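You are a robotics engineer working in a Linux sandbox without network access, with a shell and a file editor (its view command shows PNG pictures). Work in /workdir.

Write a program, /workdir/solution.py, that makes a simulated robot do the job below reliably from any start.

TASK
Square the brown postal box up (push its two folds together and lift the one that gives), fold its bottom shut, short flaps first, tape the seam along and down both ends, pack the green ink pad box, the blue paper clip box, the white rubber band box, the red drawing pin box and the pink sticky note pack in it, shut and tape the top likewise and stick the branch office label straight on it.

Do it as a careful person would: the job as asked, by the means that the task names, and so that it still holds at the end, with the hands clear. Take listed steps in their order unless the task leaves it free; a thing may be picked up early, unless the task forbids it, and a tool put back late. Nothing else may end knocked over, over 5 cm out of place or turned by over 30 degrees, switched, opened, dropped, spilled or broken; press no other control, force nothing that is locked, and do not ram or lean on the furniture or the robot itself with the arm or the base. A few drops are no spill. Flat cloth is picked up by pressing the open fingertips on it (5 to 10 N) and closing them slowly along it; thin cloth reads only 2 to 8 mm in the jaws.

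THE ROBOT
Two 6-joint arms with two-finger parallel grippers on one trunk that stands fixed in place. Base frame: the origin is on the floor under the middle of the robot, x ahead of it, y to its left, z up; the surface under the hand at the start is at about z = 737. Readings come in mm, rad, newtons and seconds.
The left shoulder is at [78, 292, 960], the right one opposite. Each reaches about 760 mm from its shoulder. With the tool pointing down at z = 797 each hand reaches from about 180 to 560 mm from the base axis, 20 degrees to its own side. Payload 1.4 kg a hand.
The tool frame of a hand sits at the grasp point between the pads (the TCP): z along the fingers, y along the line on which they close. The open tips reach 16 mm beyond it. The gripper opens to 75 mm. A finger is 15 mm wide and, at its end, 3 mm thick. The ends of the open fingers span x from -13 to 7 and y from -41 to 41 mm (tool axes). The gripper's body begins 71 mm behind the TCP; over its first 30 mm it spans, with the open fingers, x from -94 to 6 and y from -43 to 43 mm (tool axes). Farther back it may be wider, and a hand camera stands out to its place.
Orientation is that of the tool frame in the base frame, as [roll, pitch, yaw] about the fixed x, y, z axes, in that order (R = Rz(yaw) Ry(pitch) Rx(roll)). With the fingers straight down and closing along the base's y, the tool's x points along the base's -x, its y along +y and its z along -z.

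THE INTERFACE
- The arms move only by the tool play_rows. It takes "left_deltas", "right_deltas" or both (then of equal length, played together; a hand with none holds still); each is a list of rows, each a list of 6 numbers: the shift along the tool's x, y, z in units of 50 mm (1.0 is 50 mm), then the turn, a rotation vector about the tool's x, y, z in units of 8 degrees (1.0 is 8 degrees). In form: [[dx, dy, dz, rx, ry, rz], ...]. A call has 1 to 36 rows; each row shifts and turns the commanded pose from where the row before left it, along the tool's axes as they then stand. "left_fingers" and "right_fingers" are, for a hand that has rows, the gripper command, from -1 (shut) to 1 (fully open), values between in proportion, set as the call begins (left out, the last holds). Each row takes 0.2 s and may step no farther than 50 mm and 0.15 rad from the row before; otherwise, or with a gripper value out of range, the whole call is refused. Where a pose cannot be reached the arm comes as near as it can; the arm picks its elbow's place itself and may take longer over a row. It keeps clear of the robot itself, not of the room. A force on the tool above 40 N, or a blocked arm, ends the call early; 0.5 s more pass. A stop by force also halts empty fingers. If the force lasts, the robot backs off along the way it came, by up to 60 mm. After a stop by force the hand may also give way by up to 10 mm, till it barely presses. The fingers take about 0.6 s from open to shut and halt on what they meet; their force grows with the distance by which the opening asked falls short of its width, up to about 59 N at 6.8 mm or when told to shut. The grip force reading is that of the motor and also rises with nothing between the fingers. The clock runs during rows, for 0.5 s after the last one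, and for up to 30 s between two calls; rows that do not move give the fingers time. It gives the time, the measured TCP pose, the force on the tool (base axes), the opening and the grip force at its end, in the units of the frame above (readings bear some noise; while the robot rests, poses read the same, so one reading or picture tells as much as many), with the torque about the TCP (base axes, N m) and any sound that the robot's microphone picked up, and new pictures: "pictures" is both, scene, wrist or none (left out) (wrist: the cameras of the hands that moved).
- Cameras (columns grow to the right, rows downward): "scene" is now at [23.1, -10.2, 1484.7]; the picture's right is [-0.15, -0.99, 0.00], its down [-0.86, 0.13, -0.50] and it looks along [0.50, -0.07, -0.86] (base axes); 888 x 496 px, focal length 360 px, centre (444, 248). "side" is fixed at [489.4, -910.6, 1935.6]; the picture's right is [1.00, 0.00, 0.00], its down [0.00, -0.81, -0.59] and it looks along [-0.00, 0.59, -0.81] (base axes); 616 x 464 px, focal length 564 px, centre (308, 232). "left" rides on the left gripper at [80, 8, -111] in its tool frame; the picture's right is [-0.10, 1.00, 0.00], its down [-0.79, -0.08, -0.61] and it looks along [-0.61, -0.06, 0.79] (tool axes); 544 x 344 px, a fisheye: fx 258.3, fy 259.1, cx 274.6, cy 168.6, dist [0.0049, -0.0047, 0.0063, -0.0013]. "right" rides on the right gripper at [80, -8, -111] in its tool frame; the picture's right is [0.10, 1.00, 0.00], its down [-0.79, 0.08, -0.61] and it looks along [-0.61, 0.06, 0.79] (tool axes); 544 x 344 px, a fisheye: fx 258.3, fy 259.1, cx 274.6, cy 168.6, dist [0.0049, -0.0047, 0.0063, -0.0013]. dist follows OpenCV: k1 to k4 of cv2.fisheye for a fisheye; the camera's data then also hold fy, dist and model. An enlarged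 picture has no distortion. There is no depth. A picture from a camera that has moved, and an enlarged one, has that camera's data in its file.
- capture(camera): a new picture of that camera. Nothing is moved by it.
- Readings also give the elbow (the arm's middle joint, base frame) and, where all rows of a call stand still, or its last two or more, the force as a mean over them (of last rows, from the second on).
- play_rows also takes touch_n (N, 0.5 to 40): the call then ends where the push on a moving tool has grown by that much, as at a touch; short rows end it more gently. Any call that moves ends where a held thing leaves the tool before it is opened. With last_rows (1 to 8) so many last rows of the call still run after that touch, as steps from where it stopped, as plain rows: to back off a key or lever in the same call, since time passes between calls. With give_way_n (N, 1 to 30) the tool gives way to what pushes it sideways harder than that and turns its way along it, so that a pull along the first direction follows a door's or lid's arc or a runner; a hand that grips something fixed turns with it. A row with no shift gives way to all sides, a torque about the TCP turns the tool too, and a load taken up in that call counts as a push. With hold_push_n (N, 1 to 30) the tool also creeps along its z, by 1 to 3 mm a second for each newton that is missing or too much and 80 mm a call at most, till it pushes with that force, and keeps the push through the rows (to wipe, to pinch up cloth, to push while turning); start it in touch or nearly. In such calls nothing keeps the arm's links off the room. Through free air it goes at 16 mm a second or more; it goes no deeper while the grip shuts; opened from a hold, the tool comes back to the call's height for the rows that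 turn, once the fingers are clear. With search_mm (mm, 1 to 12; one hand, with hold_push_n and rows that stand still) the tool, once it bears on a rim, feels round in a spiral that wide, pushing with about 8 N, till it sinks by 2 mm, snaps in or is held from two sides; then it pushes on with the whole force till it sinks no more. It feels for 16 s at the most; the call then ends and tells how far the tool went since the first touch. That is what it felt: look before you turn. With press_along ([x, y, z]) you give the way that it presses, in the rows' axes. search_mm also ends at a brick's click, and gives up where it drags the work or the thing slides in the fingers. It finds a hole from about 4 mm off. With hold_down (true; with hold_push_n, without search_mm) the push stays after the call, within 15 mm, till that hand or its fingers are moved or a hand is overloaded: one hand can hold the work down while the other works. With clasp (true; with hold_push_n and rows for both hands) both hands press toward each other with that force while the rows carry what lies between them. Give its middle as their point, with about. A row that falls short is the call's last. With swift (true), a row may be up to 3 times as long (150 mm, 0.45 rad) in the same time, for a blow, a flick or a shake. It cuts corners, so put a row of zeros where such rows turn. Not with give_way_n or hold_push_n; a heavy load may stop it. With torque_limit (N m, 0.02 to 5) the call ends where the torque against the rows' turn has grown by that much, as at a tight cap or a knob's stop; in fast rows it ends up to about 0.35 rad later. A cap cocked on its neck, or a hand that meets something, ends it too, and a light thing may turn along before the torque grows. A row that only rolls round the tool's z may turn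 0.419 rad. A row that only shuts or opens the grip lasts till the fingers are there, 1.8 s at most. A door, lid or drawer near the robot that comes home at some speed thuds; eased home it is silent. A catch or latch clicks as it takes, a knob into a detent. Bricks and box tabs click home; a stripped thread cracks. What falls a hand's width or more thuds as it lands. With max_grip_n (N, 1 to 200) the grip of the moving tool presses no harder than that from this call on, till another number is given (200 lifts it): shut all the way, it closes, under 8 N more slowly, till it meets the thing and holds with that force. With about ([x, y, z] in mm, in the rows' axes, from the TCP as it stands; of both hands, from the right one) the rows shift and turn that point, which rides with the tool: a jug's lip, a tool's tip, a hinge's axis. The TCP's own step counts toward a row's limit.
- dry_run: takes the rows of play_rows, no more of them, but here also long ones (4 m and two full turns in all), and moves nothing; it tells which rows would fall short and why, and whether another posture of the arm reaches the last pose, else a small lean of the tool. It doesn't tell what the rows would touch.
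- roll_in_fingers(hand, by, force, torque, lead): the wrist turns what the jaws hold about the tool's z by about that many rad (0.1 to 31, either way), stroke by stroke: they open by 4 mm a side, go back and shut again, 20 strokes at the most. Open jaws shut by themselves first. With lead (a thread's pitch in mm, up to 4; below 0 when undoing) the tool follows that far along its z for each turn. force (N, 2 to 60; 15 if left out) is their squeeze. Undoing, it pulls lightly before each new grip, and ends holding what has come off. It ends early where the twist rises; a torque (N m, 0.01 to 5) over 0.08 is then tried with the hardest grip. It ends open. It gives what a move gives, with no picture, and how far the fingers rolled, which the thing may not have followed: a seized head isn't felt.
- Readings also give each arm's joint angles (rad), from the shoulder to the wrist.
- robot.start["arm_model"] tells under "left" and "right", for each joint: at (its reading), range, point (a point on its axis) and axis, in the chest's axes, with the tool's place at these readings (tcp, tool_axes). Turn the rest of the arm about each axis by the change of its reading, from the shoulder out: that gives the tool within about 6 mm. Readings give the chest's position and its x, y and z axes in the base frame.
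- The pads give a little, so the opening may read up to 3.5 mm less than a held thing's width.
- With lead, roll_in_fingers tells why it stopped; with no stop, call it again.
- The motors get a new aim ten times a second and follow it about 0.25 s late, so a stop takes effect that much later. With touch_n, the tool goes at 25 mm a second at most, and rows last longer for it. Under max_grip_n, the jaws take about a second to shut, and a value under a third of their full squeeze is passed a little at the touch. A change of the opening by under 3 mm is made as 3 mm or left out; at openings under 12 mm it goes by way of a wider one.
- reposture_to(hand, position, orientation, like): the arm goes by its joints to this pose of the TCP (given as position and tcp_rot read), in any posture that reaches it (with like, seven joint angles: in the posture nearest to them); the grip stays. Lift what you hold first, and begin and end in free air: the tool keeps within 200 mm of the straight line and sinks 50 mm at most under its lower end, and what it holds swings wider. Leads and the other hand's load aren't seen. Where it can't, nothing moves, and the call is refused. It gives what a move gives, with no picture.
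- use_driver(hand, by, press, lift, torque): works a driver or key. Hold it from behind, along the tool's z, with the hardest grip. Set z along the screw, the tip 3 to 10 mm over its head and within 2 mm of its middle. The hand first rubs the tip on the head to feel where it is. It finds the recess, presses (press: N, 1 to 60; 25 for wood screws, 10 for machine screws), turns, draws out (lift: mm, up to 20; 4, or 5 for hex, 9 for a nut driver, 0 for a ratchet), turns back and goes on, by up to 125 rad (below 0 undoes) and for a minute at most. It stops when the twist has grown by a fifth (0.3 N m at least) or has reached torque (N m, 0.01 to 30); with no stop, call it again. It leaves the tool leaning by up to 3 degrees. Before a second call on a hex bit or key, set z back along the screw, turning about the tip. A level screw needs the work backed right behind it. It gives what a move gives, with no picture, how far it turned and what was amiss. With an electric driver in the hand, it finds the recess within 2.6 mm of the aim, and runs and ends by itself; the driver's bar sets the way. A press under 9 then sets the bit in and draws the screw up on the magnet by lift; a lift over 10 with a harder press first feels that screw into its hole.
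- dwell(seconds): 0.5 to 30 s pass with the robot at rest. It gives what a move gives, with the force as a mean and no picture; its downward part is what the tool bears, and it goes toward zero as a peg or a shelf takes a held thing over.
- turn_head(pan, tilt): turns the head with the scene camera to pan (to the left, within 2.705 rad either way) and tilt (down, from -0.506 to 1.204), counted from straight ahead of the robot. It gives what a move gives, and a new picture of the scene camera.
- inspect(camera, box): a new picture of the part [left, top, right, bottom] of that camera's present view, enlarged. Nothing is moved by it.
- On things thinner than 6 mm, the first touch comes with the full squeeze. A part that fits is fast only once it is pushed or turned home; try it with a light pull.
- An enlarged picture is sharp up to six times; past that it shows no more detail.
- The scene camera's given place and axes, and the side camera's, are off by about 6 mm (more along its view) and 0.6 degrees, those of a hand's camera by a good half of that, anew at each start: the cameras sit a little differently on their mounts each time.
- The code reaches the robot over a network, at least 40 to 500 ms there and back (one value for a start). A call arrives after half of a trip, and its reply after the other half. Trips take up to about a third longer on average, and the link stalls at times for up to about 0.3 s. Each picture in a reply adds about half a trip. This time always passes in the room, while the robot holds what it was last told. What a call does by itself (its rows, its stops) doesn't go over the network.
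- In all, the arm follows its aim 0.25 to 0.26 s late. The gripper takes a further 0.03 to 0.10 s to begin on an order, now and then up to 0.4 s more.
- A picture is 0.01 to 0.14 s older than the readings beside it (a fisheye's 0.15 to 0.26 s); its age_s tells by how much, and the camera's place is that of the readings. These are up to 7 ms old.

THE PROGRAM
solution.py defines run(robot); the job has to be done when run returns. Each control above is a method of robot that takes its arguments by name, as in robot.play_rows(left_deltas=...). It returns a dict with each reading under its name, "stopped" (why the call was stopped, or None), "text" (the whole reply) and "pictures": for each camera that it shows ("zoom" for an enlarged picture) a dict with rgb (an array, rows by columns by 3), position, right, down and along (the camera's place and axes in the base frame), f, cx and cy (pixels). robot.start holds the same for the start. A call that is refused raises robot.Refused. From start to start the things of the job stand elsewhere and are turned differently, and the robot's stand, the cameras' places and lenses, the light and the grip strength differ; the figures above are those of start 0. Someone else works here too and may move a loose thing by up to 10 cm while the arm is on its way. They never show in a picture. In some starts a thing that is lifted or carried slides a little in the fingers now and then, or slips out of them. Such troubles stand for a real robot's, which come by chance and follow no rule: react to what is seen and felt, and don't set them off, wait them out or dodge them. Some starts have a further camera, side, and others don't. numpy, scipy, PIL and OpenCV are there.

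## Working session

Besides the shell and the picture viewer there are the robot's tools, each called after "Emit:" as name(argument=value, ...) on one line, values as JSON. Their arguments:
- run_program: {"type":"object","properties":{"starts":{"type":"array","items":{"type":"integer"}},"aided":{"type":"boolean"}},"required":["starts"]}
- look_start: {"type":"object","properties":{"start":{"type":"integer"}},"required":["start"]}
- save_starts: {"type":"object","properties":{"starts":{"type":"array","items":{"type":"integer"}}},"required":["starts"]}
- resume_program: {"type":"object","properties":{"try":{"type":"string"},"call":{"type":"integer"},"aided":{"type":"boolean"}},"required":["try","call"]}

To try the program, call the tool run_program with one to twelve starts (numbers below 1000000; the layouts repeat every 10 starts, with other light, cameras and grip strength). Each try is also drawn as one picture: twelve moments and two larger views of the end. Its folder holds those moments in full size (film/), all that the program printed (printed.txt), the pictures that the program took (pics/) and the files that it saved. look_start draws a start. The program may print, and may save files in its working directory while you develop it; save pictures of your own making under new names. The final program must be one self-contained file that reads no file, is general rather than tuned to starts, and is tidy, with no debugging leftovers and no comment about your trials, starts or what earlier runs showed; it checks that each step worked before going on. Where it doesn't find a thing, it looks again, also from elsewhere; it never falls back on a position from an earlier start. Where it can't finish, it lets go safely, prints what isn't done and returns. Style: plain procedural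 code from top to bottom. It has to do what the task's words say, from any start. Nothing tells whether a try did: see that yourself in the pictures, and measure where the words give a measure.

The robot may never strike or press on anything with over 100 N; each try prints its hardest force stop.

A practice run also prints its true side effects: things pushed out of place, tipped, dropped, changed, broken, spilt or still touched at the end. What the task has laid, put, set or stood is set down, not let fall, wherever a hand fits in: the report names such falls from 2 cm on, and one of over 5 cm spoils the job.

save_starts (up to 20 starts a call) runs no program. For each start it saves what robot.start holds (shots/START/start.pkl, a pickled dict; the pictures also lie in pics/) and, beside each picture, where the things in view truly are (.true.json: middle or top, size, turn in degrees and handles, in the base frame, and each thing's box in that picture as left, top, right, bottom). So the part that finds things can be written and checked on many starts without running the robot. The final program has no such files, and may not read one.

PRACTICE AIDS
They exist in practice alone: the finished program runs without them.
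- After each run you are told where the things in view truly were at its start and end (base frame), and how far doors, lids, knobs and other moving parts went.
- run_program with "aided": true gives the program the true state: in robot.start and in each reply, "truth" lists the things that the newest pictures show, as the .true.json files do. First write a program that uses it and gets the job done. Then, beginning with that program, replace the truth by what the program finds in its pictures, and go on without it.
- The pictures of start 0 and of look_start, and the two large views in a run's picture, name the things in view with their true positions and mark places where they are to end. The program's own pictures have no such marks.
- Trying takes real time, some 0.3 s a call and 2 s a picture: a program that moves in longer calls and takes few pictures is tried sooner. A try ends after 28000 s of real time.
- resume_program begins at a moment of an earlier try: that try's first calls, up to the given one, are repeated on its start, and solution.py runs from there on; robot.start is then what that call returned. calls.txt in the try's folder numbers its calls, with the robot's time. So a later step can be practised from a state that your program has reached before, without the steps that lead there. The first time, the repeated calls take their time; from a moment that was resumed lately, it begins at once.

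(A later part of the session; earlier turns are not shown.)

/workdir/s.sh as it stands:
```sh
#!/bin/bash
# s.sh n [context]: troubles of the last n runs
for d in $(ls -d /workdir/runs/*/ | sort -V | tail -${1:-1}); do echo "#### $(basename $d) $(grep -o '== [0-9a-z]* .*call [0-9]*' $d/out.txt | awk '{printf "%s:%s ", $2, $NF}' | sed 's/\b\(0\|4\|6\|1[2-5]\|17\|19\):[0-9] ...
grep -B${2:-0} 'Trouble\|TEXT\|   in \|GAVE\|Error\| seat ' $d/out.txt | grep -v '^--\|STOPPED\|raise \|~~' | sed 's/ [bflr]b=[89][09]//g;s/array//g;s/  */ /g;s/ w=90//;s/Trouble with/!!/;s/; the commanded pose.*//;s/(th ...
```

Emit:
run_program(starts=[130,131,132,133,124,135,136,137,138,139], aided=true)

```text
start 130: the program ran to its end; ended at 1334 s after 518 calls; force stops 0; side effects: none; picture: runs/115_start130/film.png
truly, at the start (base frame, mm): brown postal box middle [428.0, 14.0, 744.0], turned -99.0 degrees; green ink pad box middle [494.0, 313.0, 762.0], turned -99.0 degrees; brown postal box inside top [389.0, 20.0, 821.0], turned -99.0 degrees; blue paper clip box middle [385.0, 330.0, 764.0], turned -99.0 degrees; white rubber band box middle [547.0, 213.0, 766.0], turned -99.0 degrees; red drawing pin box middle [367.0, 242.0, 765.0], turned -99.0 degrees; pink sticky note pack middle [454.0, 228.0, 767.0], turned -99.0 degrees; branch office label middle [359.0, -502.0, 818.0], turned -75.0 degrees; goods board middle [465.0, 272.0, 747.0], turned -99.0 degrees; brown postal box left bottom flap middle [355.0, 61.0, 751.0], turned to 0.0 degrees (shut 90.0, open 0.0); brown postal box back bottom flap middle [322.0, -121.0, 753.0], turned to 0.0 degrees (shut 90.0, open 0.0); brown postal box right bottom flap middle [321.0, -157.0, 747.0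], turned to -0.0 degrees (shut 90.0, open 0.0); brown postal box front bottom flap middle [345.0, 27.0, 744.0], turned to 0.0 degrees (shut 90.0, open 0.0); brown postal box left wall middle [434.0, 49.0, 751.0], turned to 2.0 degrees (shut 90.0, open 0.0); brown postal box back wall middle [405.0, -134.0, 753.0], turned to 178.0 degrees (shut 90.0, open 0.0); brown postal box left top flap middle [513.0, 36.0, 751.0], turned to 0.0 degrees (shut 90.0, open 0.0)
truly, at the end (base frame, mm): brown postal box middle [493.0, -3.0, 790.0], turned -42.0 degrees; green ink pad box middle [497.0, -80.0, 791.0], turned -133.0 degrees; brown postal box inside top [441.0, -59.0, 750.0], turned -42.0 degrees; blue paper clip box middle [425.0, -87.0, 761.0], turned -133.0 degrees; white rubber band box middle [509.0, -81.0, 765.0], turned -134.0 degrees; branch office label middle [463.0, -38.0, 838.0], turned 48.0 degrees; brown postal box back top flap middle [414.0, -88.0, 836.0], turned to 90.2 degrees (shut 90.0, open 0.0); brown postal box left top flap middle [386.0, -10.0, 832.0], turned to 89.9 degrees (shut 90.0, open 0.0); brown postal box front top flap middle [467.0, -31.0, 836.0], turned to 90.2 degrees (shut 90.0, open 0.0); brown postal box right top flap middle [495.0, -109.0, 832.0], turned to 89.9 degrees (shut 90.0, open 0.0); brown postal box back wall middle [389.0, -116.0, 790.0], turned to 89.8 degrees (shut 90.0, open 0.0); brown postal box left wall middle [358.0, 16.0, 790.0], turned to 90.2 degrees (shut 90.0, open 0.0); brown postal box right wall middle [523.0, -135.0, 790.0], turned to 90.2 degrees (shut 90.0, open 0.0); brown postal box back bottom flap middle [414.0, -88.0, 744.0], turned to 90.0 degrees (shut 90.0, open 0.0); brown postal box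 left bottom flap middle [386.0, -10.0, 748.0], turned to 89.7 degrees (shut 90.0, open 0.0); brown postal box front bottom flap middle [467.0, -31.0, 744.0], turned to 90.0 degrees (shut 90.0, open 0.0)
truly, parts that move: brown postal box left bottom flap turns from 90 (shut) to 0 (open) degrees: 0 at the start, 0 to 109.6 on the way, 89.7 at the end; brown postal box back bottom flap turns from 90 (shut) to 0 (open) degrees: 0 at the start, -13 to 90.3 on the way, 90 at the end; brown postal box right bottom flap turns from 90 (shut) to 0 (open) degrees: -0 at the start, -0 to 115 on the way, 89.7 at the end; brown postal box front bottom flap turns from 90 (shut) to 0 (open) degrees: 0 at the start, -1.1 to 90.3 on the way, 90 at the end; brown postal box left wall turns from 90 (shut) to 0 (open) degrees: 2 at the start, 2 to 135 on the way, 90.2 at the end; brown postal box back wall turns from 90 (shut) to 0 (open) degrees: 178 at the start, 45 to 178 on the way, 89.8 at the end; brown postal box left top flap turns from 90 (shut) to 0 (open) degrees: 0 at the start, 0 to 110.1 on the way, 89.9 at the end; brown postal box back top flap turns from 90 (shut) to 0 (open) degrees: 0 at the start, -1 to 90.3 on the way, 90.2 at the end

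start 131: the program ran to its end; ended at 1891 s after 605 calls; force stops 0; side effects: none; picture: runs/115_start131/film.png
truly, at the start (base frame, mm): green ink pad box middle [455.0, 477.0, 767.0], turned -86.0 degrees; brown postal box inside top [500.0, 170.0, 826.0], turned -65.0 degrees; blue paper clip box middle [345.0, 469.0, 769.0], turned -86.0 degrees; white rubber band box middle [529.0, 392.0, 771.0], turned -86.0 degrees; red drawing pin box middle [348.0, 379.0, 770.0], turned -86.0 degrees; pink sticky note pack middle [435.0, 385.0, 772.0], turned -86.0 degrees; branch office label middle [605.0, -331.0, 823.0], turned -74.0 degrees; brown postal box front bottom flap middle [460.0, 151.0, 750.0], turned to 0.0 degrees (shut 90.0, open 0.0); brown postal box back bottom flap middle [523.0, 15.0, 759.0], turned to 0.0 degrees (shut 90.0, open 0.0); brown postal box left bottom flap middle [448.0, 185.0, 756.0], turned to 0.0 degrees (shut 90.0, open 0.0); brown postal box right bottom flap middle [541.0, -15.0, 752.0], turned to -0.0 degrees (shut 90.0, open 0.0); goods board middle [436.0, 430.0, 752.0], turned -86.0 degrees; brown postal box back wall middle [599.0, 50.0, 759.0], turned to 178.0 degrees (shut 90.0, open 0.0); brown postal box left wall middle [521.0, 218.0, 756.0], turned to 2.0 degrees (shut 90.0, open 0.0); brown postal box right wall middle [614.0, 18.0, 752.0], turned to 2.0 degrees (shut 90.0, open 0.0); red tape gun middle [577.0, -171.0, 777.0], turned 13.0 degrees
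truly, at the end (base frame, mm): brown postal box middle [531.0, 130.0, 795.0], turned -24.0 degrees; green ink pad box middle [558.0, 64.0, 796.0], turned -113.0 degrees; brown postal box inside top [500.0, 60.0, 756.0], turned -24.0 degrees; blue paper clip box middle [486.0, 29.0, 766.0], turned -114.0 degrees; white rubber band box middle [566.0, 71.0, 770.0], turned -106.0 degrees; red drawing pin box middle [499.0, 97.0, 767.0], turned -114.0 degrees; pink sticky note pack middle [553.0, 1.0, 771.0], turned -113.0 degrees; branch office label middle [516.0, 89.0, 843.0], turned 64.0 degrees; brown postal box left top flap middle [432.0, 90.0, 837.0], turned to 89.9 degrees (shut 90.0, open 0.0); brown postal box front top flap middle [515.0, 96.0, 841.0], turned to 90.2 degrees (shut 90.0, open 0.0); brown postal box back top flap middle [484.0, 25.0, 841.0], turned to 90.2 degrees (shut 90.0, open 0.0); brown postal box left wall middle [397.0, 106.0, 795.0], turned to 90.0 degrees (shut 90.0, open 0.0); brown postal box back wall middle [468.0, -10.0, 795.0], turned to 90.0 degrees (shut 90.0, open 0.0); brown postal box right top flap middle [567.0, 30.0, 837.0], turned to 89.9 degrees (shut 90.0, open 0.0); brown postal box left bottom flap middle [432.0, 90.0, 753.0], turned to 89.7 degrees (shut 90.0, open 0.0); brown postal box front bottom flap middle [515.0, 96.0, 750.0], turned to 90.0 degrees (shut 90.0, open 0.0)
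truly, parts that move: brown postal box front bottom flap turns from 90 (shut) to 0 (open) degrees: 0 at the start, -1.3 to 90.3 on the way, 90 at the end; brown postal box back bottom flap turns from 90 (shut) to 0 (open) degrees: 0 at the start, -13.7 to 90.3 on the way, 90 at the end; brown postal box left bottom flap turns from 90 (shut) to 0 (open) degrees: 0 at the start, 0 to 115.8 on the way, 89.7 at the end; brown postal box right bottom flap turns from 90 (shut) to 0 (open) degrees: -0 at the start, -0 to 109.1 on the way, 89.7 at the end; brown postal box back wall turns from 90 (shut) to 0 (open) degrees: 178 at the start, 45 to 178 on the way, 90 at the end; brown postal box left wall turns from 90 (shut) to 0 (open) degrees: 2 at the start, 2 to 135 on the way, 90 at the end; brown postal box right wall turns from 90 (shut) to 0 (open) degrees: 2 at the start, 2 to 135 on the way, 90 at the end; brown postal box left top flap turns from 90 (shut) to 0 (open) degrees: 0 at the start, 0 to 114.7 on the way, 89.9 at the end

start 132: the program ran to its end; ended at 1529 s after 548 calls; force stops 0; side effects: none; picture: runs/115_start132/film.png
truly, at the start (base frame, mm): green ink pad box middle [392.0, 503.0, 752.0], turned -75.0 degrees; brown postal box inside top [412.0, 206.0, 812.0], turned -76.0 degrees; blue paper clip box middle [286.0, 475.0, 754.0], turned -75.0 degrees; white rubber band box middle [481.0, 433.0, 756.0], turned -75.0 degrees; red drawing pin box middle [305.0, 387.0, 755.0], turned -75.0 degrees; pink sticky note pack middle [390.0, 409.0, 757.0], turned -75.0 degrees; branch office label middle [580.0, -300.0, 809.0], turned -52.0 degrees; brown postal box back bottom flap middle [405.0, 50.0, 744.0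], turned to 0.0 degrees (shut 90.0, open 0.0); goods board middle [382.0, 454.0, 737.0], turned -75.0 degrees; brown postal box left bottom flap middle [364.0, 230.0, 742.0], turned to 0.0 degrees (shut 90.0, open 0.0); brown postal box front bottom flap middle [369.0, 195.0, 735.0], turned to 0.0 degrees (shut 90.0, open 0.0); brown postal box back wall middle [486.0, 70.0, 744.0], turned to 178.0 degrees (shut 90.0, open 0.0); brown postal box left wall middle [442.0, 249.0, 742.0], turned to 2.0 degrees (shut 90.0, open 0.0); red tape gun middle [519.0, -138.0, 762.0], turned 13.0 degrees; brown postal box left top flap middle [519.0, 269.0, 742.0], turned to 0.0 degrees (shut 90.0, open 0.0); brown postal box back top flap middle [567.0, 90.0, 744.0], turned to 0.0 degrees (shut 90.0, open 0.0)
truly, at the end (base frame, mm): brown postal box middle [553.0, 152.0, 781.0], turned -41.0 degrees; green ink pad box middle [562.0, 73.0, 782.0], turned -132.0 degrees; brown postal box inside top [502.0, 94.0, 741.0], turned -41.0 degrees; blue paper clip box middle [484.0, 70.0, 752.0], turned -132.0 degrees; white rubber band box middle [571.0, 74.0, 756.0], turned -134.0 degrees; red drawing pin box middle [518.0, 122.0, 753.0], turned -132.0 degrees; pink sticky note pack middle [531.0, 21.0, 757.0], turned -131.0 degrees; branch office label middle [525.0, 118.0, 828.0], turned 48.0 degrees; brown postal box back top flap middle [477.0, 65.0, 826.0], turned to 90.2 degrees (shut 90.0, open 0.0); brown postal box left top flap middle [447.0, 142.0, 823.0], turned to 89.9 degrees (shut 90.0, open 0.0); brown postal box right top flap middle [558.0, 45.0, 823.0], turned to 89.9 degrees (shut 90.0, open 0.0); brown postal box front top flap middle [528.0, 123.0, 826.0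], turned to 90.2 degrees (shut 90.0, open 0.0); brown postal box back wall middle [452.0, 36.0, 781.0], turned to 90.0 degrees (shut 90.0, open 0.0); brown postal box left wall middle [418.0, 168.0, 781.0], turned to 90.0 degrees (shut 90.0, open 0.0); brown postal box right wall middle [586.0, 20.0, 781.0], turned to 90.0 degrees (shut 90.0, open 0.0); brown postal box back bottom flap middle [477.0, 65.0, 735.0], turned to 90.0 degrees (shut 90.0, open 0.0)
truly, parts that move: brown postal box back bottom flap turns from 90 (shut) to 0 (open) degrees: 0 at the start, -14.3 to 90.3 on the way, 90 at the end; brown postal box left bottom flap turns from 90 (shut) to 0 (open) degrees: 0 at the start, 0 to 117.9 on the way, 89.7 at the end; brown postal box front bottom flap turns from 90 (shut) to 0 (open) degrees: 0 at the start, -0.9 to 90.3 on the way, 90 at the end; brown postal box back wall turns from 90 (shut) to 0 (open) degrees: 178 at the start, 45 to 178 on the way, 90 at the end; brown postal box left wall turns from 90 (shut) to 0 (open) degrees: 2 at the start, 2 to 135 on the way, 90 at the end; brown postal box left top flap turns from 90 (shut) to 0 (open) degrees: 0 at the start, 0 to 114.4 on the way, 89.9 at the end; brown postal box back top flap turns from 90 (shut) to 0 (open) degrees: 0 at the start, -1.5 to 90.3 on the way, 90.2 at the end; brown postal box right bottom flap turns from 90 (shut) to 0 (open) degrees: -0 at the start, -0 to 109.4 on the way, 89.7 at the end

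start 133: the program ran to its end; ended at 1757 s after 604 calls; force stops 0; side effects: none; picture: runs/115_start133/film.png
truly, at the start (base frame, mm): green ink pad box middle [517.0, 435.0, 753.0], turned -92.0 degrees; brown postal box inside top [455.0, 153.0, 812.0], turned -102.0 degrees; blue paper clip box middle [407.0, 438.0, 755.0], turned -92.0 degrees; white rubber band box middle [582.0, 343.0, 757.0], turned -92.0 degrees; red drawing pin box middle [400.0, 348.0, 756.0], turned -92.0 degrees; pink sticky note pack middle [488.0, 345.0, 758.0], turned -92.0 degrees; branch office label middle [406.0, -366.0, 809.0], turned -100.0 degrees; brown postal box back bottom flap middle [381.0, 16.0, 745.0], turned to 0.0 degrees (shut 90.0, open 0.0); brown postal box right bottom flap middle [377.0, -19.0, 738.0], turned to -0.0 degrees (shut 90.0, open 0.0); brown postal box back wall middle [463.0, -2.0, 745.0], turned to 178.0 degrees (shut 90.0, open 0.0); brown postal box right wall middle [455.0, -36.0, 738.0], turned to 2.0 degrees (shut 90.0, open 0.0); brown postal box front bottom flap middle [412.0, 163.0, 735.0], turned to 0.0 degrees (shut 90.0, open 0.0); brown postal box left bottom flap middle [423.0, 196.0, 742.0], turned to 0.0 degrees (shut 90.0, open 0.0); brown postal box back top flap middle [545.0, -19.0, 745.0], turned to 0.0 degrees (shut 90.0, open 0.0); red tape gun middle [464.0, -211.0, 763.0], turned -3.0 degrees; brown postal box left wall middle [501.0, 179.0, 742.0], turned to 2.0 degrees (shut 90.0, open 0.0)
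truly, at the end (base frame, mm): brown postal box middle [536.0, 110.0, 781.0], turned -30.0 degrees; green ink pad box middle [555.0, 37.0, 782.0], turned -119.0 degrees; brown postal box inside top [498.0, 43.0, 742.0], turned -30.0 degrees; blue paper clip box middle [485.0, 14.0, 752.0], turned -121.0 degrees; white rubber band box middle [566.0, 39.0, 756.0], turned -122.0 degrees; red drawing pin box middle [509.0, 73.0, 753.0], turned -121.0 degrees; pink sticky note pack middle [543.0, -23.0, 757.0], turned -119.0 degrees; branch office label middle [517.0, 71.0, 829.0], turned -120.0 degrees; brown postal box back top flap middle [481.0, 8.0, 827.0], turned to 90.2 degrees (shut 90.0, open 0.0); brown postal box left top flap middle [435.0, 79.0, 823.0], turned to 89.8 degrees (shut 90.0, open 0.0); brown postal box front top flap middle [517.0, 77.0, 827.0], turned to 90.2 degrees (shut 90.0, open 0.0); brown postal box right top flap middle [563.0, 6.0, 823.0], turned to 89.8 degrees (shut 90.0, open 0.0); brown postal box back wall middle [462.0, -25.0, 781.0], turned to 90.9 degrees (shut 90.0, open 0.0); brown postal box left wall middle [401.0, 98.0, 781.0], turned to 89.1 degrees (shut 90.0, open 0.0); brown postal box back bottom flap middle [481.0, 8.0, 735.0], turned to 90.0 degrees (shut 90.0, open 0.0); brown postal box left bottom flap middle [435.0, 79.0, 739.0], turned to 89.7 degrees (shut 90.0, open 0.0)
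truly, parts that move: brown postal box back bottom flap turns from 90 (shut) to 0 (open) degrees: 0 at the start, -13.7 to 90.3 on the way, 90 at the end; brown postal box right bottom flap turns from 90 (shut) to 0 (open) degrees: -0 at the start, -0 to 110.1 on the way, 89.7 at the end; brown postal box back wall turns from 90 (shut) to 0 (open) degrees: 178 at the start, 45 to 178 on the way, 90.9 at the end; brown postal box right wall turns from 90 (shut) to 0 (open) degrees: 2 at the start, 2 to 135 on the way, 89 at the end; brown postal box front bottom flap turns from 90 (shut) to 0 (open) degrees: 0 at the start, -0.9 to 90.3 on the way, 90 at the end; brown postal box left bottom flap turns from 90 (shut) to 0 (open) degrees: 0 at the start, 0 to 121.5 on the way, 89.7 at the end; brown postal box back top flap turns from 90 (shut) to 0 (open) degrees: 0 at the start, -1.4 to 90.3 on the way, 90.2 at the end; brown postal box left wall turns from 90 (shut) to 0 (open) degrees: 2 at the start, 2 to 135 on the way, 89.1 at the end

start 124: the program ran to its end; ended at 1568 s after 576 calls; force stops 0; side effects: none; picture: runs/115_start124/film.png
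truly, at the start (base frame, mm): green ink pad box middle [467.0, 529.0, 750.0], turned -76.0 degrees; brown postal box inside top [504.0, 236.0, 809.0], turned -80.0 degrees; blue paper clip box middle [360.0, 503.0, 752.0], turned -76.0 degrees; white rubber band box middle [555.0, 457.0, 754.0], turned -76.0 degrees; red drawing pin box middle [378.0, 414.0, 753.0], turned -76.0 degrees; pink sticky note pack middle [463.0, 435.0, 755.0], turned -76.0 degrees; branch office label middle [691.0, -253.0, 806.0], turned -83.0 degrees; brown postal box back bottom flap middle [485.0, 80.0, 742.0], turned to 0.0 degrees (shut 90.0, open 0.0); brown postal box right bottom flap middle [495.0, 46.0, 735.0], turned to -0.0 degrees (shut 90.0, open 0.0); brown postal box front bottom flap middle [460.0, 228.0, 733.0], turned to 0.0 degrees (shut 90.0, open 0.0); brown postal box back wall middle [568.0, 94.0, 742.0], turned to 178.0 degrees (shut 90.0, open 0.0); brown postal box right wall middle [574.0, 59.0, 735.0], turned to 2.0 degrees (shut 90.0, open 0.0); brown postal box left bottom flap middle [459.0, 264.0, 739.0], turned to 0.0 degrees (shut 90.0, open 0.0); goods board middle [457.0, 480.0, 735.0], turned -76.0 degrees; red tape gun middle [603.0, -110.0, 760.0], turned 15.0 degrees; brown postal box left wall middle [537.0, 277.0, 739.0], turned to 2.0 degrees (shut 90.0, open 0.0)
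truly, at the end (base frame, mm): brown postal box middle [555.0, 151.0, 778.0], turned -26.0 degrees; green ink pad box middle [580.0, 78.0, 779.0], turned -116.0 degrees; brown postal box inside top [521.0, 82.0, 739.0], turned -26.0 degrees; blue paper clip box middle [507.0, 52.0, 749.0], turned -116.0 degrees; white rubber band box middle [589.0, 86.0, 753.0], turned -111.0 degrees; red drawing pin box middle [529.0, 117.0, 750.0], turned -115.0 degrees; pink sticky note pack middle [568.0, 21.0, 754.0], turned -115.0 degrees; branch office label middle [535.0, 110.0, 826.0], turned -117.0 degrees; brown postal box back top flap middle [504.0, 47.0, 824.0], turned to 90.1 degrees (shut 90.0, open 0.0); brown postal box left top flap middle [455.0, 114.0, 820.0], turned to 89.8 degrees (shut 90.0, open 0.0); brown postal box front top flap middle [538.0, 117.0, 824.0], turned to 89.6 degrees (shut 90.0, open 0.0); brown postal box back wall middle [488.0, 13.0, 778.0], turned to 90.1 degrees (shut 90.0, open 0.0); brown postal box right top flap middle [588.0, 50.0, 820.0], turned to 89.8 degrees (shut 90.0, open 0.0); brown postal box left wall middle [420.0, 131.0, 778.0], turned to 89.9 degrees (shut 90.0, open 0.0); brown postal box back bottom flap middle [504.0, 47.0, 733.0], turned to 90.0 degrees (shut 90.0, open 0.0); brown postal box right wall middle [622.0, 33.0, 778.0], turned to 89.9 degrees (shut 90.0, open 0.0)
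truly, parts that move: brown postal box back bottom flap turns from 90 (shut) to 0 (open) degrees: 0 at the start, -12.7 to 90.3 on the way, 90 at the end; brown postal box right bottom flap turns from 90 (shut) to 0 (open) degrees: -0 at the start, -0 to 115 on the way, 89.7 at the end; brown postal box front bottom flap turns from 90 (shut) to 0 (open) degrees: 0 at the start, -1.1 to 90.3 on the way, 90 at the end; brown postal box back wall turns from 90 (shut) to 0 (open) degrees: 178 at the start, 45 to 178 on the way, 90.1 at the end; brown postal box right wall turns from 90 (shut) to 0 (open) degrees: 2 at the start, 2 to 135 on the way, 89.9 at the end; brown postal box left bottom flap turns from 90 (shut) to 0 (open) degrees: 0 at the start, 0 to 112.3 on the way, 89.7 at the end; brown postal box left wall turns from 90 (shut) to 0 (open) degrees: 2 at the start, 2 to 135 on the way, 89.9 at the end; brown postal box back top flap turns from 90 (shut) to 0 (open) degrees: 0 at the start, -1.4 to 90.3 on the way, 90.1 at the end

start 135: the program ran to its end; ended at 1494 s after 536 calls; force stops 0; side effects: none; picture: runs/115_start135/film.png
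truly, at the start (base frame, mm): green ink pad box middle [379.0, 445.0, 755.0], turned -88.0 degrees; brown postal box inside top [353.0, 123.0, 814.0], turned -83.0 degrees; blue paper clip box middle [269.0, 441.0, 757.0], turned -88.0 degrees; white rubber band box middle [450.0, 357.0, 759.0], turned -88.0 degrees; red drawing pin box middle [268.0, 351.0, 758.0], turned -88.0 degrees; pink sticky note pack middle [356.0, 354.0, 760.0], turned -88.0 degrees; branch office label middle [472.0, -401.0, 811.0], turned -57.0 degrees; brown postal box back bottom flap middle [326.0, -31.0, 747.0], turned to 0.0 degrees (shut 90.0, open 0.0); brown postal box front bottom flap middle [309.0, 118.0, 738.0], turned to 0.0 degrees (shut 90.0, open 0.0); brown postal box back wall middle [409.0, -22.0, 747.0], turned to 178.0 degrees (shut 90.0, open 0.0); brown postal box left bottom flap middle [309.0, 153.0, 744.0], turned to 0.0 degrees (shut 90.0, open 0.0); brown postal box left wall middle [388.0, 162.0, 744.0], turned to 2.0 degrees (shut 90.0, open 0.0); goods board middle [358.0, 399.0, 740.0], turned -88.0 degrees; brown postal box back top flap middle [493.0, -12.0, 747.0], turned to 0.0 degrees (shut 90.0, open 0.0); brown postal box front top flap middle [476.0, 137.0, 738.0], turned to 0.0 degrees (shut 90.0, open 0.0); brown postal box left top flap middle [468.0, 171.0, 744.0], turned to 0.0 degrees (shut 90.0, open 0.0)
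truly, at the end (base frame, mm): brown postal box middle [544.0, 8.0, 783.0], turned -42.0 degrees; green ink pad box middle [551.0, -68.0, 784.0], turned -131.0 degrees; brown postal box inside top [493.0, -49.0, 744.0], turned -42.0 degrees; blue paper clip box middle [476.0, -72.0, 754.0], turned -131.0 degrees; white rubber band box middle [561.0, -66.0, 758.0], turned -133.0 degrees; red drawing pin box middle [508.0, -18.0, 755.0], turned -132.0 degrees; branch office label middle [518.0, -26.0, 831.0], turned 48.0 degrees; brown postal box back top flap middle [468.0, -79.0, 829.0], turned to 90.1 degrees (shut 90.0, open 0.0); brown postal box left top flap middle [438.0, 0.0, 825.0], turned to 89.8 degrees (shut 90.0, open 0.0); brown postal box front top flap middle [518.0, -20.0, 829.0], turned to 90.1 degrees (shut 90.0, open 0.0); brown postal box right top flap middle [548.0, -99.0, 825.0], turned to 89.8 degrees (shut 90.0, open 0.0); brown postal box left wall middle [410.0, 25.0, 783.0], turned to 89.3 degrees (shut 90.0, open 0.0); brown postal box back wall middle [443.0, -107.0, 783.0], turned to 90.7 degrees (shut 90.0, open 0.0); brown postal box left bottom flap middle [438.0, 0.0, 741.0], turned to 89.7 degrees (shut 90.0, open 0.0); brown postal box back bottom flap middle [468.0, -79.0, 738.0], turned to 90.0 degrees (shut 90.0, open 0.0); brown postal box right wall middle [576.0, -124.0, 783.0], turned to 89.3 degrees (shut 90.0, open 0.0)
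truly, parts that move: brown postal box back bottom flap turns from 90 (shut) to 0 (open) degrees: 0 at the start, -14 to 90.2 on the way, 90 at the end; brown postal box front bottom flap turns from 90 (shut) to 0 (open) degrees: 0 at the start, -1 to 90.3 on the way, 90 at the end; brown postal box back wall turns from 90 (shut) to 0 (open) degrees: 178 at the start, 45 to 178 on the way, 90.7 at the end; brown postal box left bottom flap turns from 90 (shut) to 0 (open) degrees: 0 at the start, 0 to 109.8 on the way, 89.7 at the end; brown postal box left wall turns from 90 (shut) to 0 (open) degrees: 2 at the start, 2 to 135 on the way, 89.3 at the end; brown postal box back top flap turns from 90 (shut) to 0 (open) degrees: 0 at the start, -1.2 to 90.3 on the way, 90.1 at the end; brown postal box front top flap turns from 90 (shut) to 0 (open) degrees: 0 at the start, -14.6 to 90.1 on the way, 90.1 at the end; brown postal box left top flap turns from 90 (shut) to 0 (open) degrees: 0 at the start, 0 to 114.8 on the way, 89.8 at the end

start 136: the program ran to its end; ended at 1355 s after 530 calls; force stops 1, the hardest at 40 N; side effects: none; picture: runs/115_start136/film.png
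truly, at the start (base frame, mm): brown postal box middle [453.0, 29.0, 732.0], turned -87.0 degrees; green ink pad box middle [482.0, 236.0, 749.0], turned 87.0 degrees; brown postal box inside top [413.0, 27.0, 809.0], turned -87.0 degrees; blue paper clip box middle [592.0, 231.0, 751.0], turned 87.0 degrees; white rubber band box middle [418.0, 329.0, 753.0], turned 87.0 degrees; red drawing pin box middle [600.0, 320.0, 752.0], turned 87.0 degrees; pink sticky note pack middle [512.0, 324.0, 754.0], turned 87.0 degrees; branch office label middle [492.0, -503.0, 805.0], turned -90.0 degrees; brown postal box back bottom flap middle [377.0, -125.0, 741.0], turned to 0.0 degrees (shut 90.0, open 0.0); brown postal box front bottom flap middle [369.0, 25.0, 732.0], turned to 0.0 degrees (shut 90.0, open 0.0); brown postal box left bottom flap middle [371.0, 60.0, 738.0], turned to 0.0 degrees (shut 90.0, open 0.0); brown postal box right bottom flap middle [383.0, -160.0, 734.0], turned to -0.0 degrees (shut 90.0, open 0.0); brown postal box back wall middle [461.0, -120.0, 741.0], turned to 178.0 degrees (shut 90.0, open 0.0); brown postal box left wall middle [451.0, 64.0, 738.0], turned to 2.0 degrees (shut 90.0, open 0.0); brown postal box right wall middle [463.0, -156.0, 734.0], turned to 2.0 degrees (shut 90.0, open 0.0); goods board middle [506.0, 280.0, 734.0], turned 87.0 degrees
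truly, at the end (base frame, mm): brown postal box middle [552.0, 41.0, 778.0], turned -55.0 degrees; brown postal box inside top [489.0, -3.0, 738.0], turned -55.0 degrees; blue paper clip box middle [542.0, -41.0, 778.0], turned 34.0 degrees; branch office label middle [517.0, 15.0, 825.0], turned 35.0 degrees; brown postal box back top flap middle [459.0, -28.0, 823.0], turned to 90.2 degrees (shut 90.0, open 0.0); brown postal box left top flap middle [448.0, 56.0, 819.0], turned to 89.9 degrees (shut 90.0, open 0.0); brown postal box right top flap middle [532.0, -65.0, 819.0], turned to 89.9 degrees (shut 90.0, open 0.0); brown postal box front top flap middle [521.0, 19.0, 823.0], turned to 90.2 degrees (shut 90.0, open 0.0); brown postal box back wall middle [428.0, -50.0, 778.0], turned to 91.1 degrees (shut 90.0, open 0.0); brown postal box left wall middle [425.0, 87.0, 778.0], turned to 88.9 degrees (shut 90.0, open 0.0); brown postal box right wall middle [554.0, -96.0, 778.0], turned to 88.9 degrees (shut 90.0, open 0.0); brown postal box left bottom flap middle [448.0, 56.0, 736.0], turned to 89.7 degrees (shut 90.0, open 0.0); brown postal box back bottom flap middle [459.0, -28.0, 732.0], turned to 90.0 degrees (shut 90.0, open 0.0); brown postal box right bottom flap middle [532.0, -65.0, 736.0], turned to 89.7 degrees (shut 90.0, open 0.0); brown postal box front bottom flap middle [521.0, 19.0, 732.0], turned to 90.0 degrees (shut 90.0, open 0.0); goods board middle [506.0, 280.0, 734.0], turned 87.0 degrees
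truly, parts that move: brown postal box back bottom flap turns from 90 (shut) to 0 (open) degrees: 0 at the start, -13.5 to 90.3 on the way, 90 at the end; brown postal box front bottom flap turns from 90 (shut) to 0 (open) degrees: 0 at the start, -1.1 to 90.3 on the way, 90 at the end; brown postal box left bottom flap turns from 90 (shut) to 0 (open) degrees: 0 at the start, 0 to 109.2 on the way, 89.7 at the end; brown postal box right bottom flap turns from 90 (shut) to 0 (open) degrees: -0 at the start, -0 to 121.3 on the way, 89.7 at the end; brown postal box back wall turns from 90 (shut) to 0 (open) degrees: 178 at the start, 45 to 178 on the way, 91.1 at the end; brown postal box left wall turns from 90 (shut) to 0 (open) degrees: 2 at the start, 2 to 135 on the way, 88.9 at the end; brown postal box right wall turns from 90 (shut) to 0 (open) degrees: 2 at the start, 2 to 135 on the way, 88.9 at the end; brown postal box back top flap turns from 90 (shut) to 0 (open) degrees: 0 at the start, -2.4 to 90.3 on the way, 90.2 at the end

start 137: the program ran to its end; ended at 1559 s after 533 calls; force stops 1, the hardest at 40 N; side effects: none; picture: runs/115_start137/film.png
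truly, at the start (base frame, mm): green ink pad box middle [502.0, 312.0, 750.0], turned -99.0 degrees; brown postal box inside top [422.0, 24.0, 810.0], turned -105.0 degrees; blue paper clip box middle [393.0, 330.0, 752.0], turned -99.0 degrees; white rubber band box middle [555.0, 213.0, 754.0], turned -99.0 degrees; red drawing pin box middle [375.0, 241.0, 753.0], turned -99.0 degrees; pink sticky note pack middle [462.0, 228.0, 755.0], turned -99.0 degrees; branch office label middle [343.0, -509.0, 806.0], turned -75.0 degrees; brown postal box back bottom flap middle [339.0, -108.0, 742.0], turned to 0.0 degrees (shut 90.0, open 0.0); goods board middle [473.0, 271.0, 735.0], turned -99.0 degrees; brown postal box back wall middle [420.0, -131.0, 742.0], turned to 178.0 degrees (shut 90.0, open 0.0); brown postal box right wall middle [411.0, -165.0, 736.0], turned to 2.0 degrees (shut 90.0, open 0.0); brown postal box left bottom flap middle [392.0, 69.0, 739.0], turned to 0.0 degrees (shut 90.0, open 0.0); brown postal box front bottom flap middle [379.0, 36.0, 733.0], turned to 0.0 degrees (shut 90.0, open 0.0); brown postal box back top flap middle [501.0, -153.0, 742.0], turned to 0.0 degrees (shut 90.0, open 0.0); brown postal box right top flap middle [488.0, -186.0, 736.0], turned to -0.0 degrees (shut 90.0, open 0.0); brown postal box left wall middle [469.0, 48.0, 739.0], turned to 2.0 degrees (shut 90.0, open 0.0)
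truly, at the end (base frame, mm): brown postal box middle [548.0, -4.0, 779.0], turned -61.0 degrees; green ink pad box middle [529.0, -77.0, 779.0], turned -152.0 degrees; blue paper clip box middle [457.0, -57.0, 749.0], turned -152.0 degrees; white rubber band box middle [543.0, -75.0, 753.0], turned -151.0 degrees; red drawing pin box middle [506.0, -12.0, 751.0], turned -150.0 degrees; pink sticky note pack middle [480.0, -119.0, 754.0], turned -151.0 degrees; branch office label middle [509.0, -34.0, 826.0], turned 29.0 degrees; brown postal box back top flap middle [449.0, -62.0, 824.0], turned to 90.0 degrees (shut 90.0, open 0.0); brown postal box left top flap middle [447.0, 23.0, 821.0], turned to 89.7 degrees (shut 90.0, open 0.0); brown postal box front top flap middle [515.0, -22.0, 824.0], turned to 90.0 degrees (shut 90.0, open 0.0); brown postal box right top flap middle [516.0, -107.0, 821.0], turned to 89.7 degrees (shut 90.0, open 0.0); brown postal box back wall middle [415.0, -81.0, 779.0], turned to 91.5 degrees (shut 90.0, open 0.0); brown postal box left wall middle [428.0, 56.0, 779.0], turned to 88.5 degrees (shut 90.0, open 0.0); brown postal box right wall middle [535.0, -140.0, 779.0], turned to 88.5 degrees (shut 90.0, open 0.0); brown postal box back bottom flap middle [449.0, -62.0, 733.0], turned to 90.0 degrees (shut 90.0, open 0.0); brown postal box left bottom flap middle [447.0, 23.0, 737.0], turned to 89.7 degrees (shut 90.0, open 0.0)
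truly, parts that move: brown postal box back bottom flap turns from 90 (shut) to 0 (open) degrees: 0 at the start, -12.7 to 90.3 on the way, 90 at the end; brown postal box back wall turns from 90 (shut) to 0 (open) degrees: 178 at the start, 45 to 178 on the way, 91.5 at the end; brown postal box right wall turns from 90 (shut) to 0 (open) degrees: 2 at the start, 2 to 135 on the way, 88.5 at the end; brown postal box left bottom flap turns from 90 (shut) to 0 (open) degrees: 0 at the start, 0 to 109.8 on the way, 89.7 at the end; brown postal box front bottom flap turns from 90 (shut) to 0 (open) degrees: 0 at the start, -0.6 to 90.3 on the way, 90 at the end; brown postal box back top flap turns from 90 (shut) to 0 (open) degrees: 0 at the start, -1.5 to 90.3 on the way, 90 at the end; brown postal box right top flap turns from 90 (shut) to 0 (open) degrees: -0 at the start, -1.5 to 110 on the way, 89.7 at the end; brown postal box left wall turns from 90 (shut) to 0 (open) degrees: 2 at the start, 2 to 135 on the way, 88.5 at the end

start 138: the program did not end by itself; ended at 46 s after 14 calls; force stops 0; side effects: none; picture: runs/115_start138/film.png
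truly, at the start (base frame, mm): green ink pad box middle [530.0, 268.0, 764.0], turned -100.0 degrees; brown postal box inside top [448.0, -5.0, 823.0], turned -111.0 degrees; blue paper clip box middle [422.0, 288.0, 766.0], turned -100.0 degrees; white rubber band box middle [580.0, 167.0, 768.0], turned -100.0 degrees; red drawing pin box middle [401.0, 200.0, 767.0], turned -100.0 degrees; pink sticky note pack middle [488.0, 184.0, 769.0], turned -100.0 degrees; branch office label middle [320.0, -496.0, 820.0], turned -99.0 degrees; brown postal box back bottom flap middle [353.0, -130.0, 756.0], turned to 0.0 degrees (shut 90.0, open 0.0); brown postal box back wall middle [432.0, -159.0, 756.0], turned to 178.0 degrees (shut 90.0, open 0.0); brown postal box front bottom flap middle [407.0, 11.0, 747.0], turned to 0.0 degrees (shut 90.0, open 0.0); brown postal box left bottom flap middle [423.0, 42.0, 753.0], turned to 0.0 degrees (shut 90.0, open 0.0); brown postal box left wall middle [498.0, 14.0, 753.0], turned to 2.0 degrees (shut 90.0, open 0.0); brown postal box back top flap middle [510.0, -189.0, 756.0], turned to 0.0 degrees (shut 90.0, open 0.0); goods board middle [500.0, 228.0, 749.0], turned -100.0 degrees; brown postal box front top flap middle [563.0, -49.0, 747.0], turned to 0.0 degrees (shut 90.0, open 0.0); brown postal box left top flap middle [572.0, -15.0, 753.0], turned to 0.0 degrees (shut 90.0, open 0.0)
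truly, at the end (base frame, mm): brown postal box middle [485.0, -19.0, 747.0], turned -111.0 degrees; green ink pad box middle [530.0, 268.0, 764.0], turned -100.0 degrees; brown postal box inside top [448.0, -5.0, 823.0], turned -111.0 degrees; blue paper clip box middle [422.0, 288.0, 766.0], turned -100.0 degrees; white rubber band box middle [580.0, 167.0, 768.0], turned -100.0 degrees; red drawing pin box middle [401.0, 200.0, 767.0], turned -100.0 degrees; pink sticky note pack middle [488.0, 184.0, 769.0], turned -100.0 degrees; branch office label middle [320.0, -496.0, 820.0], turned -99.0 degrees; red tape gun middle [381.0, -359.0, 774.0], turned -10.0 degrees; brown postal box right wall middle [419.0, -192.0, 749.0], turned to 2.0 degrees (shut 90.0, open 0.0); goods board middle [500.0, 228.0, 749.0], turned -100.0 degrees; brown postal box right top flap middle [494.0, -221.0, 749.0], turned to -0.0 degrees (shut 90.0, open 0.0); brown postal box back wall middle [432.0, -159.0, 756.0], turned to 178.0 degrees (shut 90.0, open 0.0); brown postal box right bottom flap middle [345.0, -164.0, 749.0], turned to -0.0 degrees (shut 90.0, open 0.0); brown postal box back top flap middle [510.0, -189.0, 756.0], turned to 0.0 degrees (shut 90.0, open 0.0); brown postal box back bottom flap middle [353.0, -130.0, 756.0], turned to 0.0 degrees (shut 90.0, open 0.0)
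truly, parts that move: brown postal box back bottom flap turns from 90 (shut) to 0 (open) degrees: 0 at the start, 0 to 0 on the way, 0 at the end; brown postal box back wall turns from 90 (shut) to 0 (open) degrees: 178 at the start, 178 to 178 on the way, 178 at the end; brown postal box front bottom flap turns from 90 (shut) to 0 (open) degrees: 0 at the start, 0 to 0 on the way, 0 at the end; brown postal box left bottom flap turns from 90 (shut) to 0 (open) degrees: 0 at the start, 0 to 0 on the way, 0 at the end; brown postal box left wall turns from 90 (shut) to 0 (open) degrees: 2 at the start, 2 to 2 on the way, 2 at the end; brown postal box back top flap turns from 90 (shut) to 0 (open) degrees: 0 at the start, 0 to 0 on the way, 0 at the end; brown postal box front top flap turns from 90 (shut) to 0 (open) degrees: 0 at the start, 0 to 0 on the way, 0 at the end; brown postal box left top flap turns from 90 (shut) to 0 (open) degrees: 0 at the start, 0 to 0 on the way, 0 at the end

start 139: the program ran to its end; ended at 1525 s after 570 calls; force stops 2, the hardest at 40 N; side effects: none; picture: runs/115_start139/film.png
truly, at the start (base frame, mm): green ink pad box middle [562.0, 263.0, 767.0], turned -100.0 degrees; brown postal box inside top [446.0, -40.0, 826.0], turned -94.0 degrees; blue paper clip box middle [453.0, 282.0, 769.0], turned -100.0 degrees; white rubber band box middle [614.0, 163.0, 771.0], turned -100.0 degrees; red drawing pin box middle [434.0, 194.0, 770.0], turned -100.0 degrees; pink sticky note pack middle [521.0, 179.0, 772.0], turned -100.0 degrees; branch office label middle [451.0, -566.0, 823.0], turned -80.0 degrees; brown postal box front bottom flap middle [402.0, -37.0, 750.0], turned to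 0.0 degrees (shut 90.0, open 0.0); brown postal box left bottom flap middle [408.0, -3.0, 756.0], turned to 0.0 degrees (shut 90.0, open 0.0); brown postal box back bottom flap middle [393.0, -187.0, 759.0], turned to 0.0 degrees (shut 90.0, open 0.0); brown postal box right bottom flap middle [394.0, -222.0, 752.0], turned to -0.0 degrees (shut 90.0, open 0.0); brown postal box left wall middle [488.0, -8.0, 756.0], turned to 2.0 degrees (shut 90.0, open 0.0); brown postal box back wall middle [476.0, -192.0, 759.0], turned to 178.0 degrees (shut 90.0, open 0.0); goods board middle [533.0, 223.0, 752.0], turned -100.0 degrees; brown postal box right wall middle [474.0, -228.0, 752.0], turned to 2.0 degrees (shut 90.0, open 0.0); brown postal box left top flap middle [568.0, -13.0, 756.0], turned to 0.0 degrees (shut 90.0, open 0.0)
truly, at the end (base frame, mm): brown postal box middle [563.0, 13.0, 795.0], turned -38.0 degrees; green ink pad box middle [565.0, -61.0, 796.0], turned -129.0 degrees; brown postal box inside top [516.0, -47.0, 756.0], turned -38.0 degrees; blue paper clip box middle [499.0, -74.0, 766.0], turned -129.0 degrees; white rubber band box middle [580.0, -62.0, 770.0], turned -132.0 degrees; red drawing pin box middle [525.0, -16.0, 767.0], turned -127.0 degrees; pink sticky note pack middle [547.0, -118.0, 771.0], turned -127.0 degrees; branch office label middle [536.0, -22.0, 843.0], turned 50.0 degrees; brown postal box back top flap middle [493.0, -79.0, 841.0], turned to 90.1 degrees (shut 90.0, open 0.0); brown postal box left top flap middle [458.0, -2.0, 837.0], turned to 89.8 degrees (shut 90.0, open 0.0); brown postal box front top flap middle [540.0, -17.0, 841.0], turned to 89.8 degrees (shut 90.0, open 0.0); brown postal box right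 top flap middle [574.0, -93.0, 837.0], turned to 89.8 degrees (shut 90.0, open 0.0); brown postal box back wall middle [469.0, -109.0, 795.0], turned to 90.5 degrees (shut 90.0, open 0.0); brown postal box left wall middle [428.0, 21.0, 795.0], turned to 89.5 degrees (shut 90.0, open 0.0); brown postal box right wall middle [604.0, -117.0, 795.0], turned to 89.5 degrees (shut 90.0, open 0.0); brown postal box back bottom flap middle [493.0, -79.0, 750.0], turned to 90.0 degrees (shut 90.0, open 0.0)
truly, parts that move: brown postal box front bottom flap turns from 90 (shut) to 0 (open) degrees: 0 at the start, -0.7 to 90.3 on the way, 90 at the end; brown postal box left bottom flap turns from 90 (shut) to 0 (open) degrees: 0 at the start, 0 to 113.6 on the way, 89.7 at the end; brown postal box back bottom flap turns from 90 (shut) to 0 (open) degrees: 0 at the start, -12 to 90.3 on the way, 90 at the end; brown postal box right bottom flap turns from 90 (shut) to 0 (open) degrees: -0 at the start, -0 to 114.8 on the way, 89.7 at the end; brown postal box left wall turns from 90 (shut) to 0 (open) degrees: 2 at the start, 2 to 135 on the way, 89.5 at the end; brown postal box back wall turns from 90 (shut) to 0 (open) degrees: 178 at the start, 45 to 178 on the way, 90.5 at the end; brown postal box right wall turns from 90 (shut) to 0 (open) degrees: 2 at the start, 2 to 135 on the way, 89.5 at the end; brown postal box left top flap turns from 90 (shut) to 0 (open) degrees: 0 at the start, -0.3 to 108.9 on the way, 89.8 at the end
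```

```bash
cd /workdir; ./s.sh 10; grep -c astray runs/115*/out.txt | tr '\n' ' '; grep -h astray runs/115*/out.txt | sed 's/.*astray//' | tr '\n' ' '
```

```text
#### 115_start124 1:14 2:42 3:53 5:91 7:123 8:153 9:208 10:264 11:275 16:385 18:423 20:455 21:485 22:522 23:538 24:563 end:574  lifts 1
 line up [ 0.5 -2.1 0.4 -0.2] seat [ 6. 0.9 -2.1 0.3] q 0.21
!! turning the box over: the box did not come along.
240 in overturn bring_box carry
!! packing thing 4 of 5: the red drawing pin box has been moved.
342 in pack_next put_in reach_for
 line up [ 0.9 -1.1 0.2 0. ] seat [ 2.1 -3.6 6. 1.1] q 0.22
 label white 1.00 seat [-1.2 0.5 3.5 -0.2 0.4 0.3] q 0.43
#### 115_start130 1:14 2:42 3:52 5:80 7:112 8:122 9:176 10:217 11:227 16:325 18:353 20:385 21:405 22:442 23:457 24:505 end:516  lifts 1
 line up [-1.3 -4. 0.9 0.2] seat [-1. 1.5 4.9 -0.3] q 0.17
 line up [-0. -1.1 1. 0.3] seat [0.8 0.5 0.5 0.3] q 0.19
!! laying the label on: stopped in row 6 (right hand): the held thing left the tool
471 in lay_label take_label move play
 label white 0.00 seat [-8. 1.9 8.8 9.5 -5.7 11.8] q 0.08
!! laying the label on: the label is not in the fingers.
478 in lay_label
 label white 1.00 seat [ 1.9 0.2 5. 5.6 -3.3 0.3] q 0.50
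#### 115_start131 1:14 2:47 3:57 5:85 7:117 8:147 9:237 10:269 11:279 16:375 18:413 20:445 21:475 22:550 23:566 24:592 end:603  lifts 1
 line up [ 0.9 -4.1 1. -0.3] seat [3.1 1.4 3. 1.5] q 0.18
195 TEXT ["right hand out of reach, approached as far as the arm can: row 1 (row 1: the arm can't take that pose from this posture; short by 0.0 mm and 0.07 rad)"]
!! taping the bottom: an arm did not follow its aim.
196 in tape_seam put_back set_down move play
 line up [ 1.9 -2. 0.8 0.3] seat [ 2.2 1.6 -2.1 -0.2] q 0.17
 line up [ 0.1 -1. 0.5 -0. ] seat [ 3. -0.1 -0.6 -4.5] q 0.21
507 TEXT ["right hand out of reach, approached as far as the arm can: row 1 (row 1: the arm can't take that pose from this posture; short by 0.0 mm and 0.052 rad)"]
!! taping the top: an arm did not follow its aim.
508 in tape_seam put_back set_down move play
 line up [ 1.5 -1.5 0.8 -0.1] seat [ 3.1 -0.9 -5.1 -6.4] q 0.23
 label white 0.83 seat [ 0.8 2.4 2.8 2. -1.7 9.5] q 0.49
#### 115_start132 1:14 2:43 3:53 5:91 7:123 8:144 9:198 10:230 11:230 16:356 18:394 20:426 21:446 22:484 23:500 24:535 end:546  lifts 1
 line up [-1.1 -6.6 0.1 0.6] seat [ 6. 3.6 -4.3 0. ] q 0.12
!! packing thing 2 of 5: the white rubber band box has been moved.
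257 in pack_next put_in reach_for
!! packing thing 4 of 5: the red drawing pin box has been moved.
304 in pack_next put_in reach_for
!! packing thing 5 of 5: the green ink pad box has been moved.
332 in pack_next put_in reach_for
 line up [ 0.9 -0.2 1. 0.1] seat [ 6. 3.9 -5.5 -0.8] q 0.11
 label white 0.96 seat [ 2.9 -0.4 3.4 2.1 -0.4 -0.8] q 0.50
#### 115_start133 1:14 2:42 3:52 5:80 7:172 8:192 9:246 10:277 11:287 16:382 18:420 20:452 21:473 22:508 23:524 24:590 end:601  lifts 1
!! folding the near bottom flap: the near flap did not go down.
94 in fold_near_flap shut_near_flap
 line up [-1.2 -6.2 1. 0.2] seat [0.4 1.5 2.3 1.1] q 0.19
 line up [ 0.8 -2.1 0.3 0.3] seat [-0.3 1.7 4.3 0.5] q 0.15
 label white 0.00 seat [ -8.2 4. -2.5 -1. -10.7 -6.8] q 0.06
!! laying the label on: the label is not in the fingers.
541 in lay_label
561 TEXT ['left hand out of reach, approached as far as the arm can: row 5 (row 5: the arm would meet the other arm; short by 18.0 mm and 0.087 rad)']
562 TEXT ['left hand out of reach, approached as far as the arm can: row 1 (row 1: the arm would meet the other arm; short by 40.0 mm and 0.105 rad)']
564 TEXT ['left hand out of reach, approached as far as the arm can: row 1 (row 1: the arm would meet the other arm; short by 18.0 mm and 0.087 rad)']
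 label white 0.98 seat [ 0.2 0.2 4.3 -0.2 1. 0.5] q 0.56
567 TEXT ['right hand out of reach, approached as far as the arm can: row 1 (row 1: the arm would meet the other arm; short by 11.0 mm and 0.0 rad)']
!! laying the label on: an arm did not follow its aim.
568 in lay_label move play
570 TEXT ['left hand out of reach, approached as far as the arm can: row 1 (row 1: the arm would meet the other arm; short by 9.0 mm and 0.017 rad)']
!! letting go: an arm did not follow its aim.
572 TEXT ['left hand out of reach, approached as far as the arm can: row 1 (row 1: the arm would meet the other arm; short by 8.0 mm and 0.017 rad)']
!! letting go: an arm did not follow its aim.
574 TEXT ['left hand out of reach, approached as far as the arm can: row 1 (row 1: the arm would meet the other arm; short by 10.0 mm and 0.035 rad)']
!! letting go: an arm did not follow its aim.
578 TEXT ['left hand out of reach, approached as far as the arm can: row 4 (row 4: the arm would meet the other arm; short by 22.0 mm and 0.105 rad)']
580 TEXT ['left hand out of reach, approached as far as the arm can: row 1 (row 1: the arm would meet the other arm; short by 25.0 mm and 0.07 rad)']
582 TEXT ['left hand out of reach, approached as far as the arm can: row 1 (row 1: the arm would meet the other arm; short by 34.0 mm and 0.07 rad)']
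 label white 0.98 seat [-0.8 -0.5 4.5 2.6 2.1 0.5] q 0.55
#### 115_start135 1:14 2:40 3:50 5:78 7:111 8:153 9:207 10:248 11:248 16:344 18:382 20:414 21:444 22:481 23:497 24:522 end:534  lifts 1
 line up [ 1.5 -1.3 0.9 0. ] seat [4.8 3.3 0.7 0. ] q 0.10
 line up [-0.1 -0.2 1. 0.1] seat [-0.4 -0.5 -2.8 -1. ] q 0.08
 label white 0.98 seat [ 0.4 0.6 6.6 2.6 -2.3 1.1] q 0.44
#### 115_start136 1:14 2:43 3:53 5:81 7:113 8:124 9:179 10:200 11:210 16:316 18:374 20:406 21:426 22:465 23:481 24:517 end:528  lifts 1
!! squaring the box up: stopped in row 8 (right hand): the force on the tool passed its limit at 40 N 
39 in square_up fold_past_square move play
 line up [-2.9 -1.2 1. 0.2] seat [2.7 4. 3.5 0.3] q 0.17
!! packing thing 5 of 5: the blue paper clip box has been moved.
295 in pack_next put_in reach_for
 line up [ 0.7 -1.6 0.9 0.3] seat [-1.9 1.7 3.9 -1.2] q 0.17
 label white 1.00 seat [ 0.2 0.4 3.9 1.7 0.8 -7.9] q 0.44
#### 115_start137 1:14 2:84 3:94 5:122 7:154 8:165 9:220 10:251 11:261 16:351 18:379 20:413 21:433 22:469 23:484 24:519 end:531  lifts 3
!! squaring the box up: stopped in row 8 (right hand): the force on the tool passed its limit at 40 N 
80 in square_up fold_past_square move play
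 line up [-1.6 -2. 0.8 0. ] seat [ 6. 3.9 4.7 -3.1] q 0.17
 line up [ 0.7 -1.4 -0.3 -0.3] seat [2.8 3. 1.7 0.5] q 0.17
 label white 0.97 seat [3.7 2.8 1.3 3.3 0.7 0.3] q 0.48
#### 115_start138  lifts 0
#### 115_start139 1:14 2:65 3:76 5:105 7:137 8:158 9:248 10:270 11:290 16:397 18:435 20:468 21:478 22:516 23:532 24:556 end:568  lifts 2
!! squaring the box up: stopped in row 12 (left hand): the force on the tool passed its limit at 40 N 
33 in square_up folds_give move play
 line up [-2.3 -1. 0.9 -0. ] seat [ 0.3 2.4 2.6 -0.2] q 0.13
 leg [-20. 24. -39.] rrsnap!! taping the bottom: the tape gun's roller has left its way.
199 in tape_seam lay_strip roll_along
!! letting go: stopped in row 1 (right hand): the force on the tool passed its limit at 40 N 
 line up [-4. -2.7 0.9 -0.4] seat [0.9 3.4 2.5 0.5] q 0.13
!! packing thing 5 of 5: the green ink pad box has been moved.
373 in pack_next put_in reach_for
 line up [-1.4 -0. 0.9 0.3] seat [0.7 2.2 2.2 1.2] q 0.16
 label white 1.00 seat [ 3.2 4.1 3.8 5.7 -2.2 7. ] q 0.41
runs/115_start124/out.txt:0 runs/115_start130/out.txt:0 runs/115_start131/out.txt:0 runs/115_start132/out.txt:1 runs/115_start133/out.txt:0 runs/115_start135/out.txt:0 runs/115_start136/out.txt:0 runs/115_start137/out.txt:1 runs/115_start138/out.txt:0 runs/115_start139/out.txt:0  18.0  17.0 
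```

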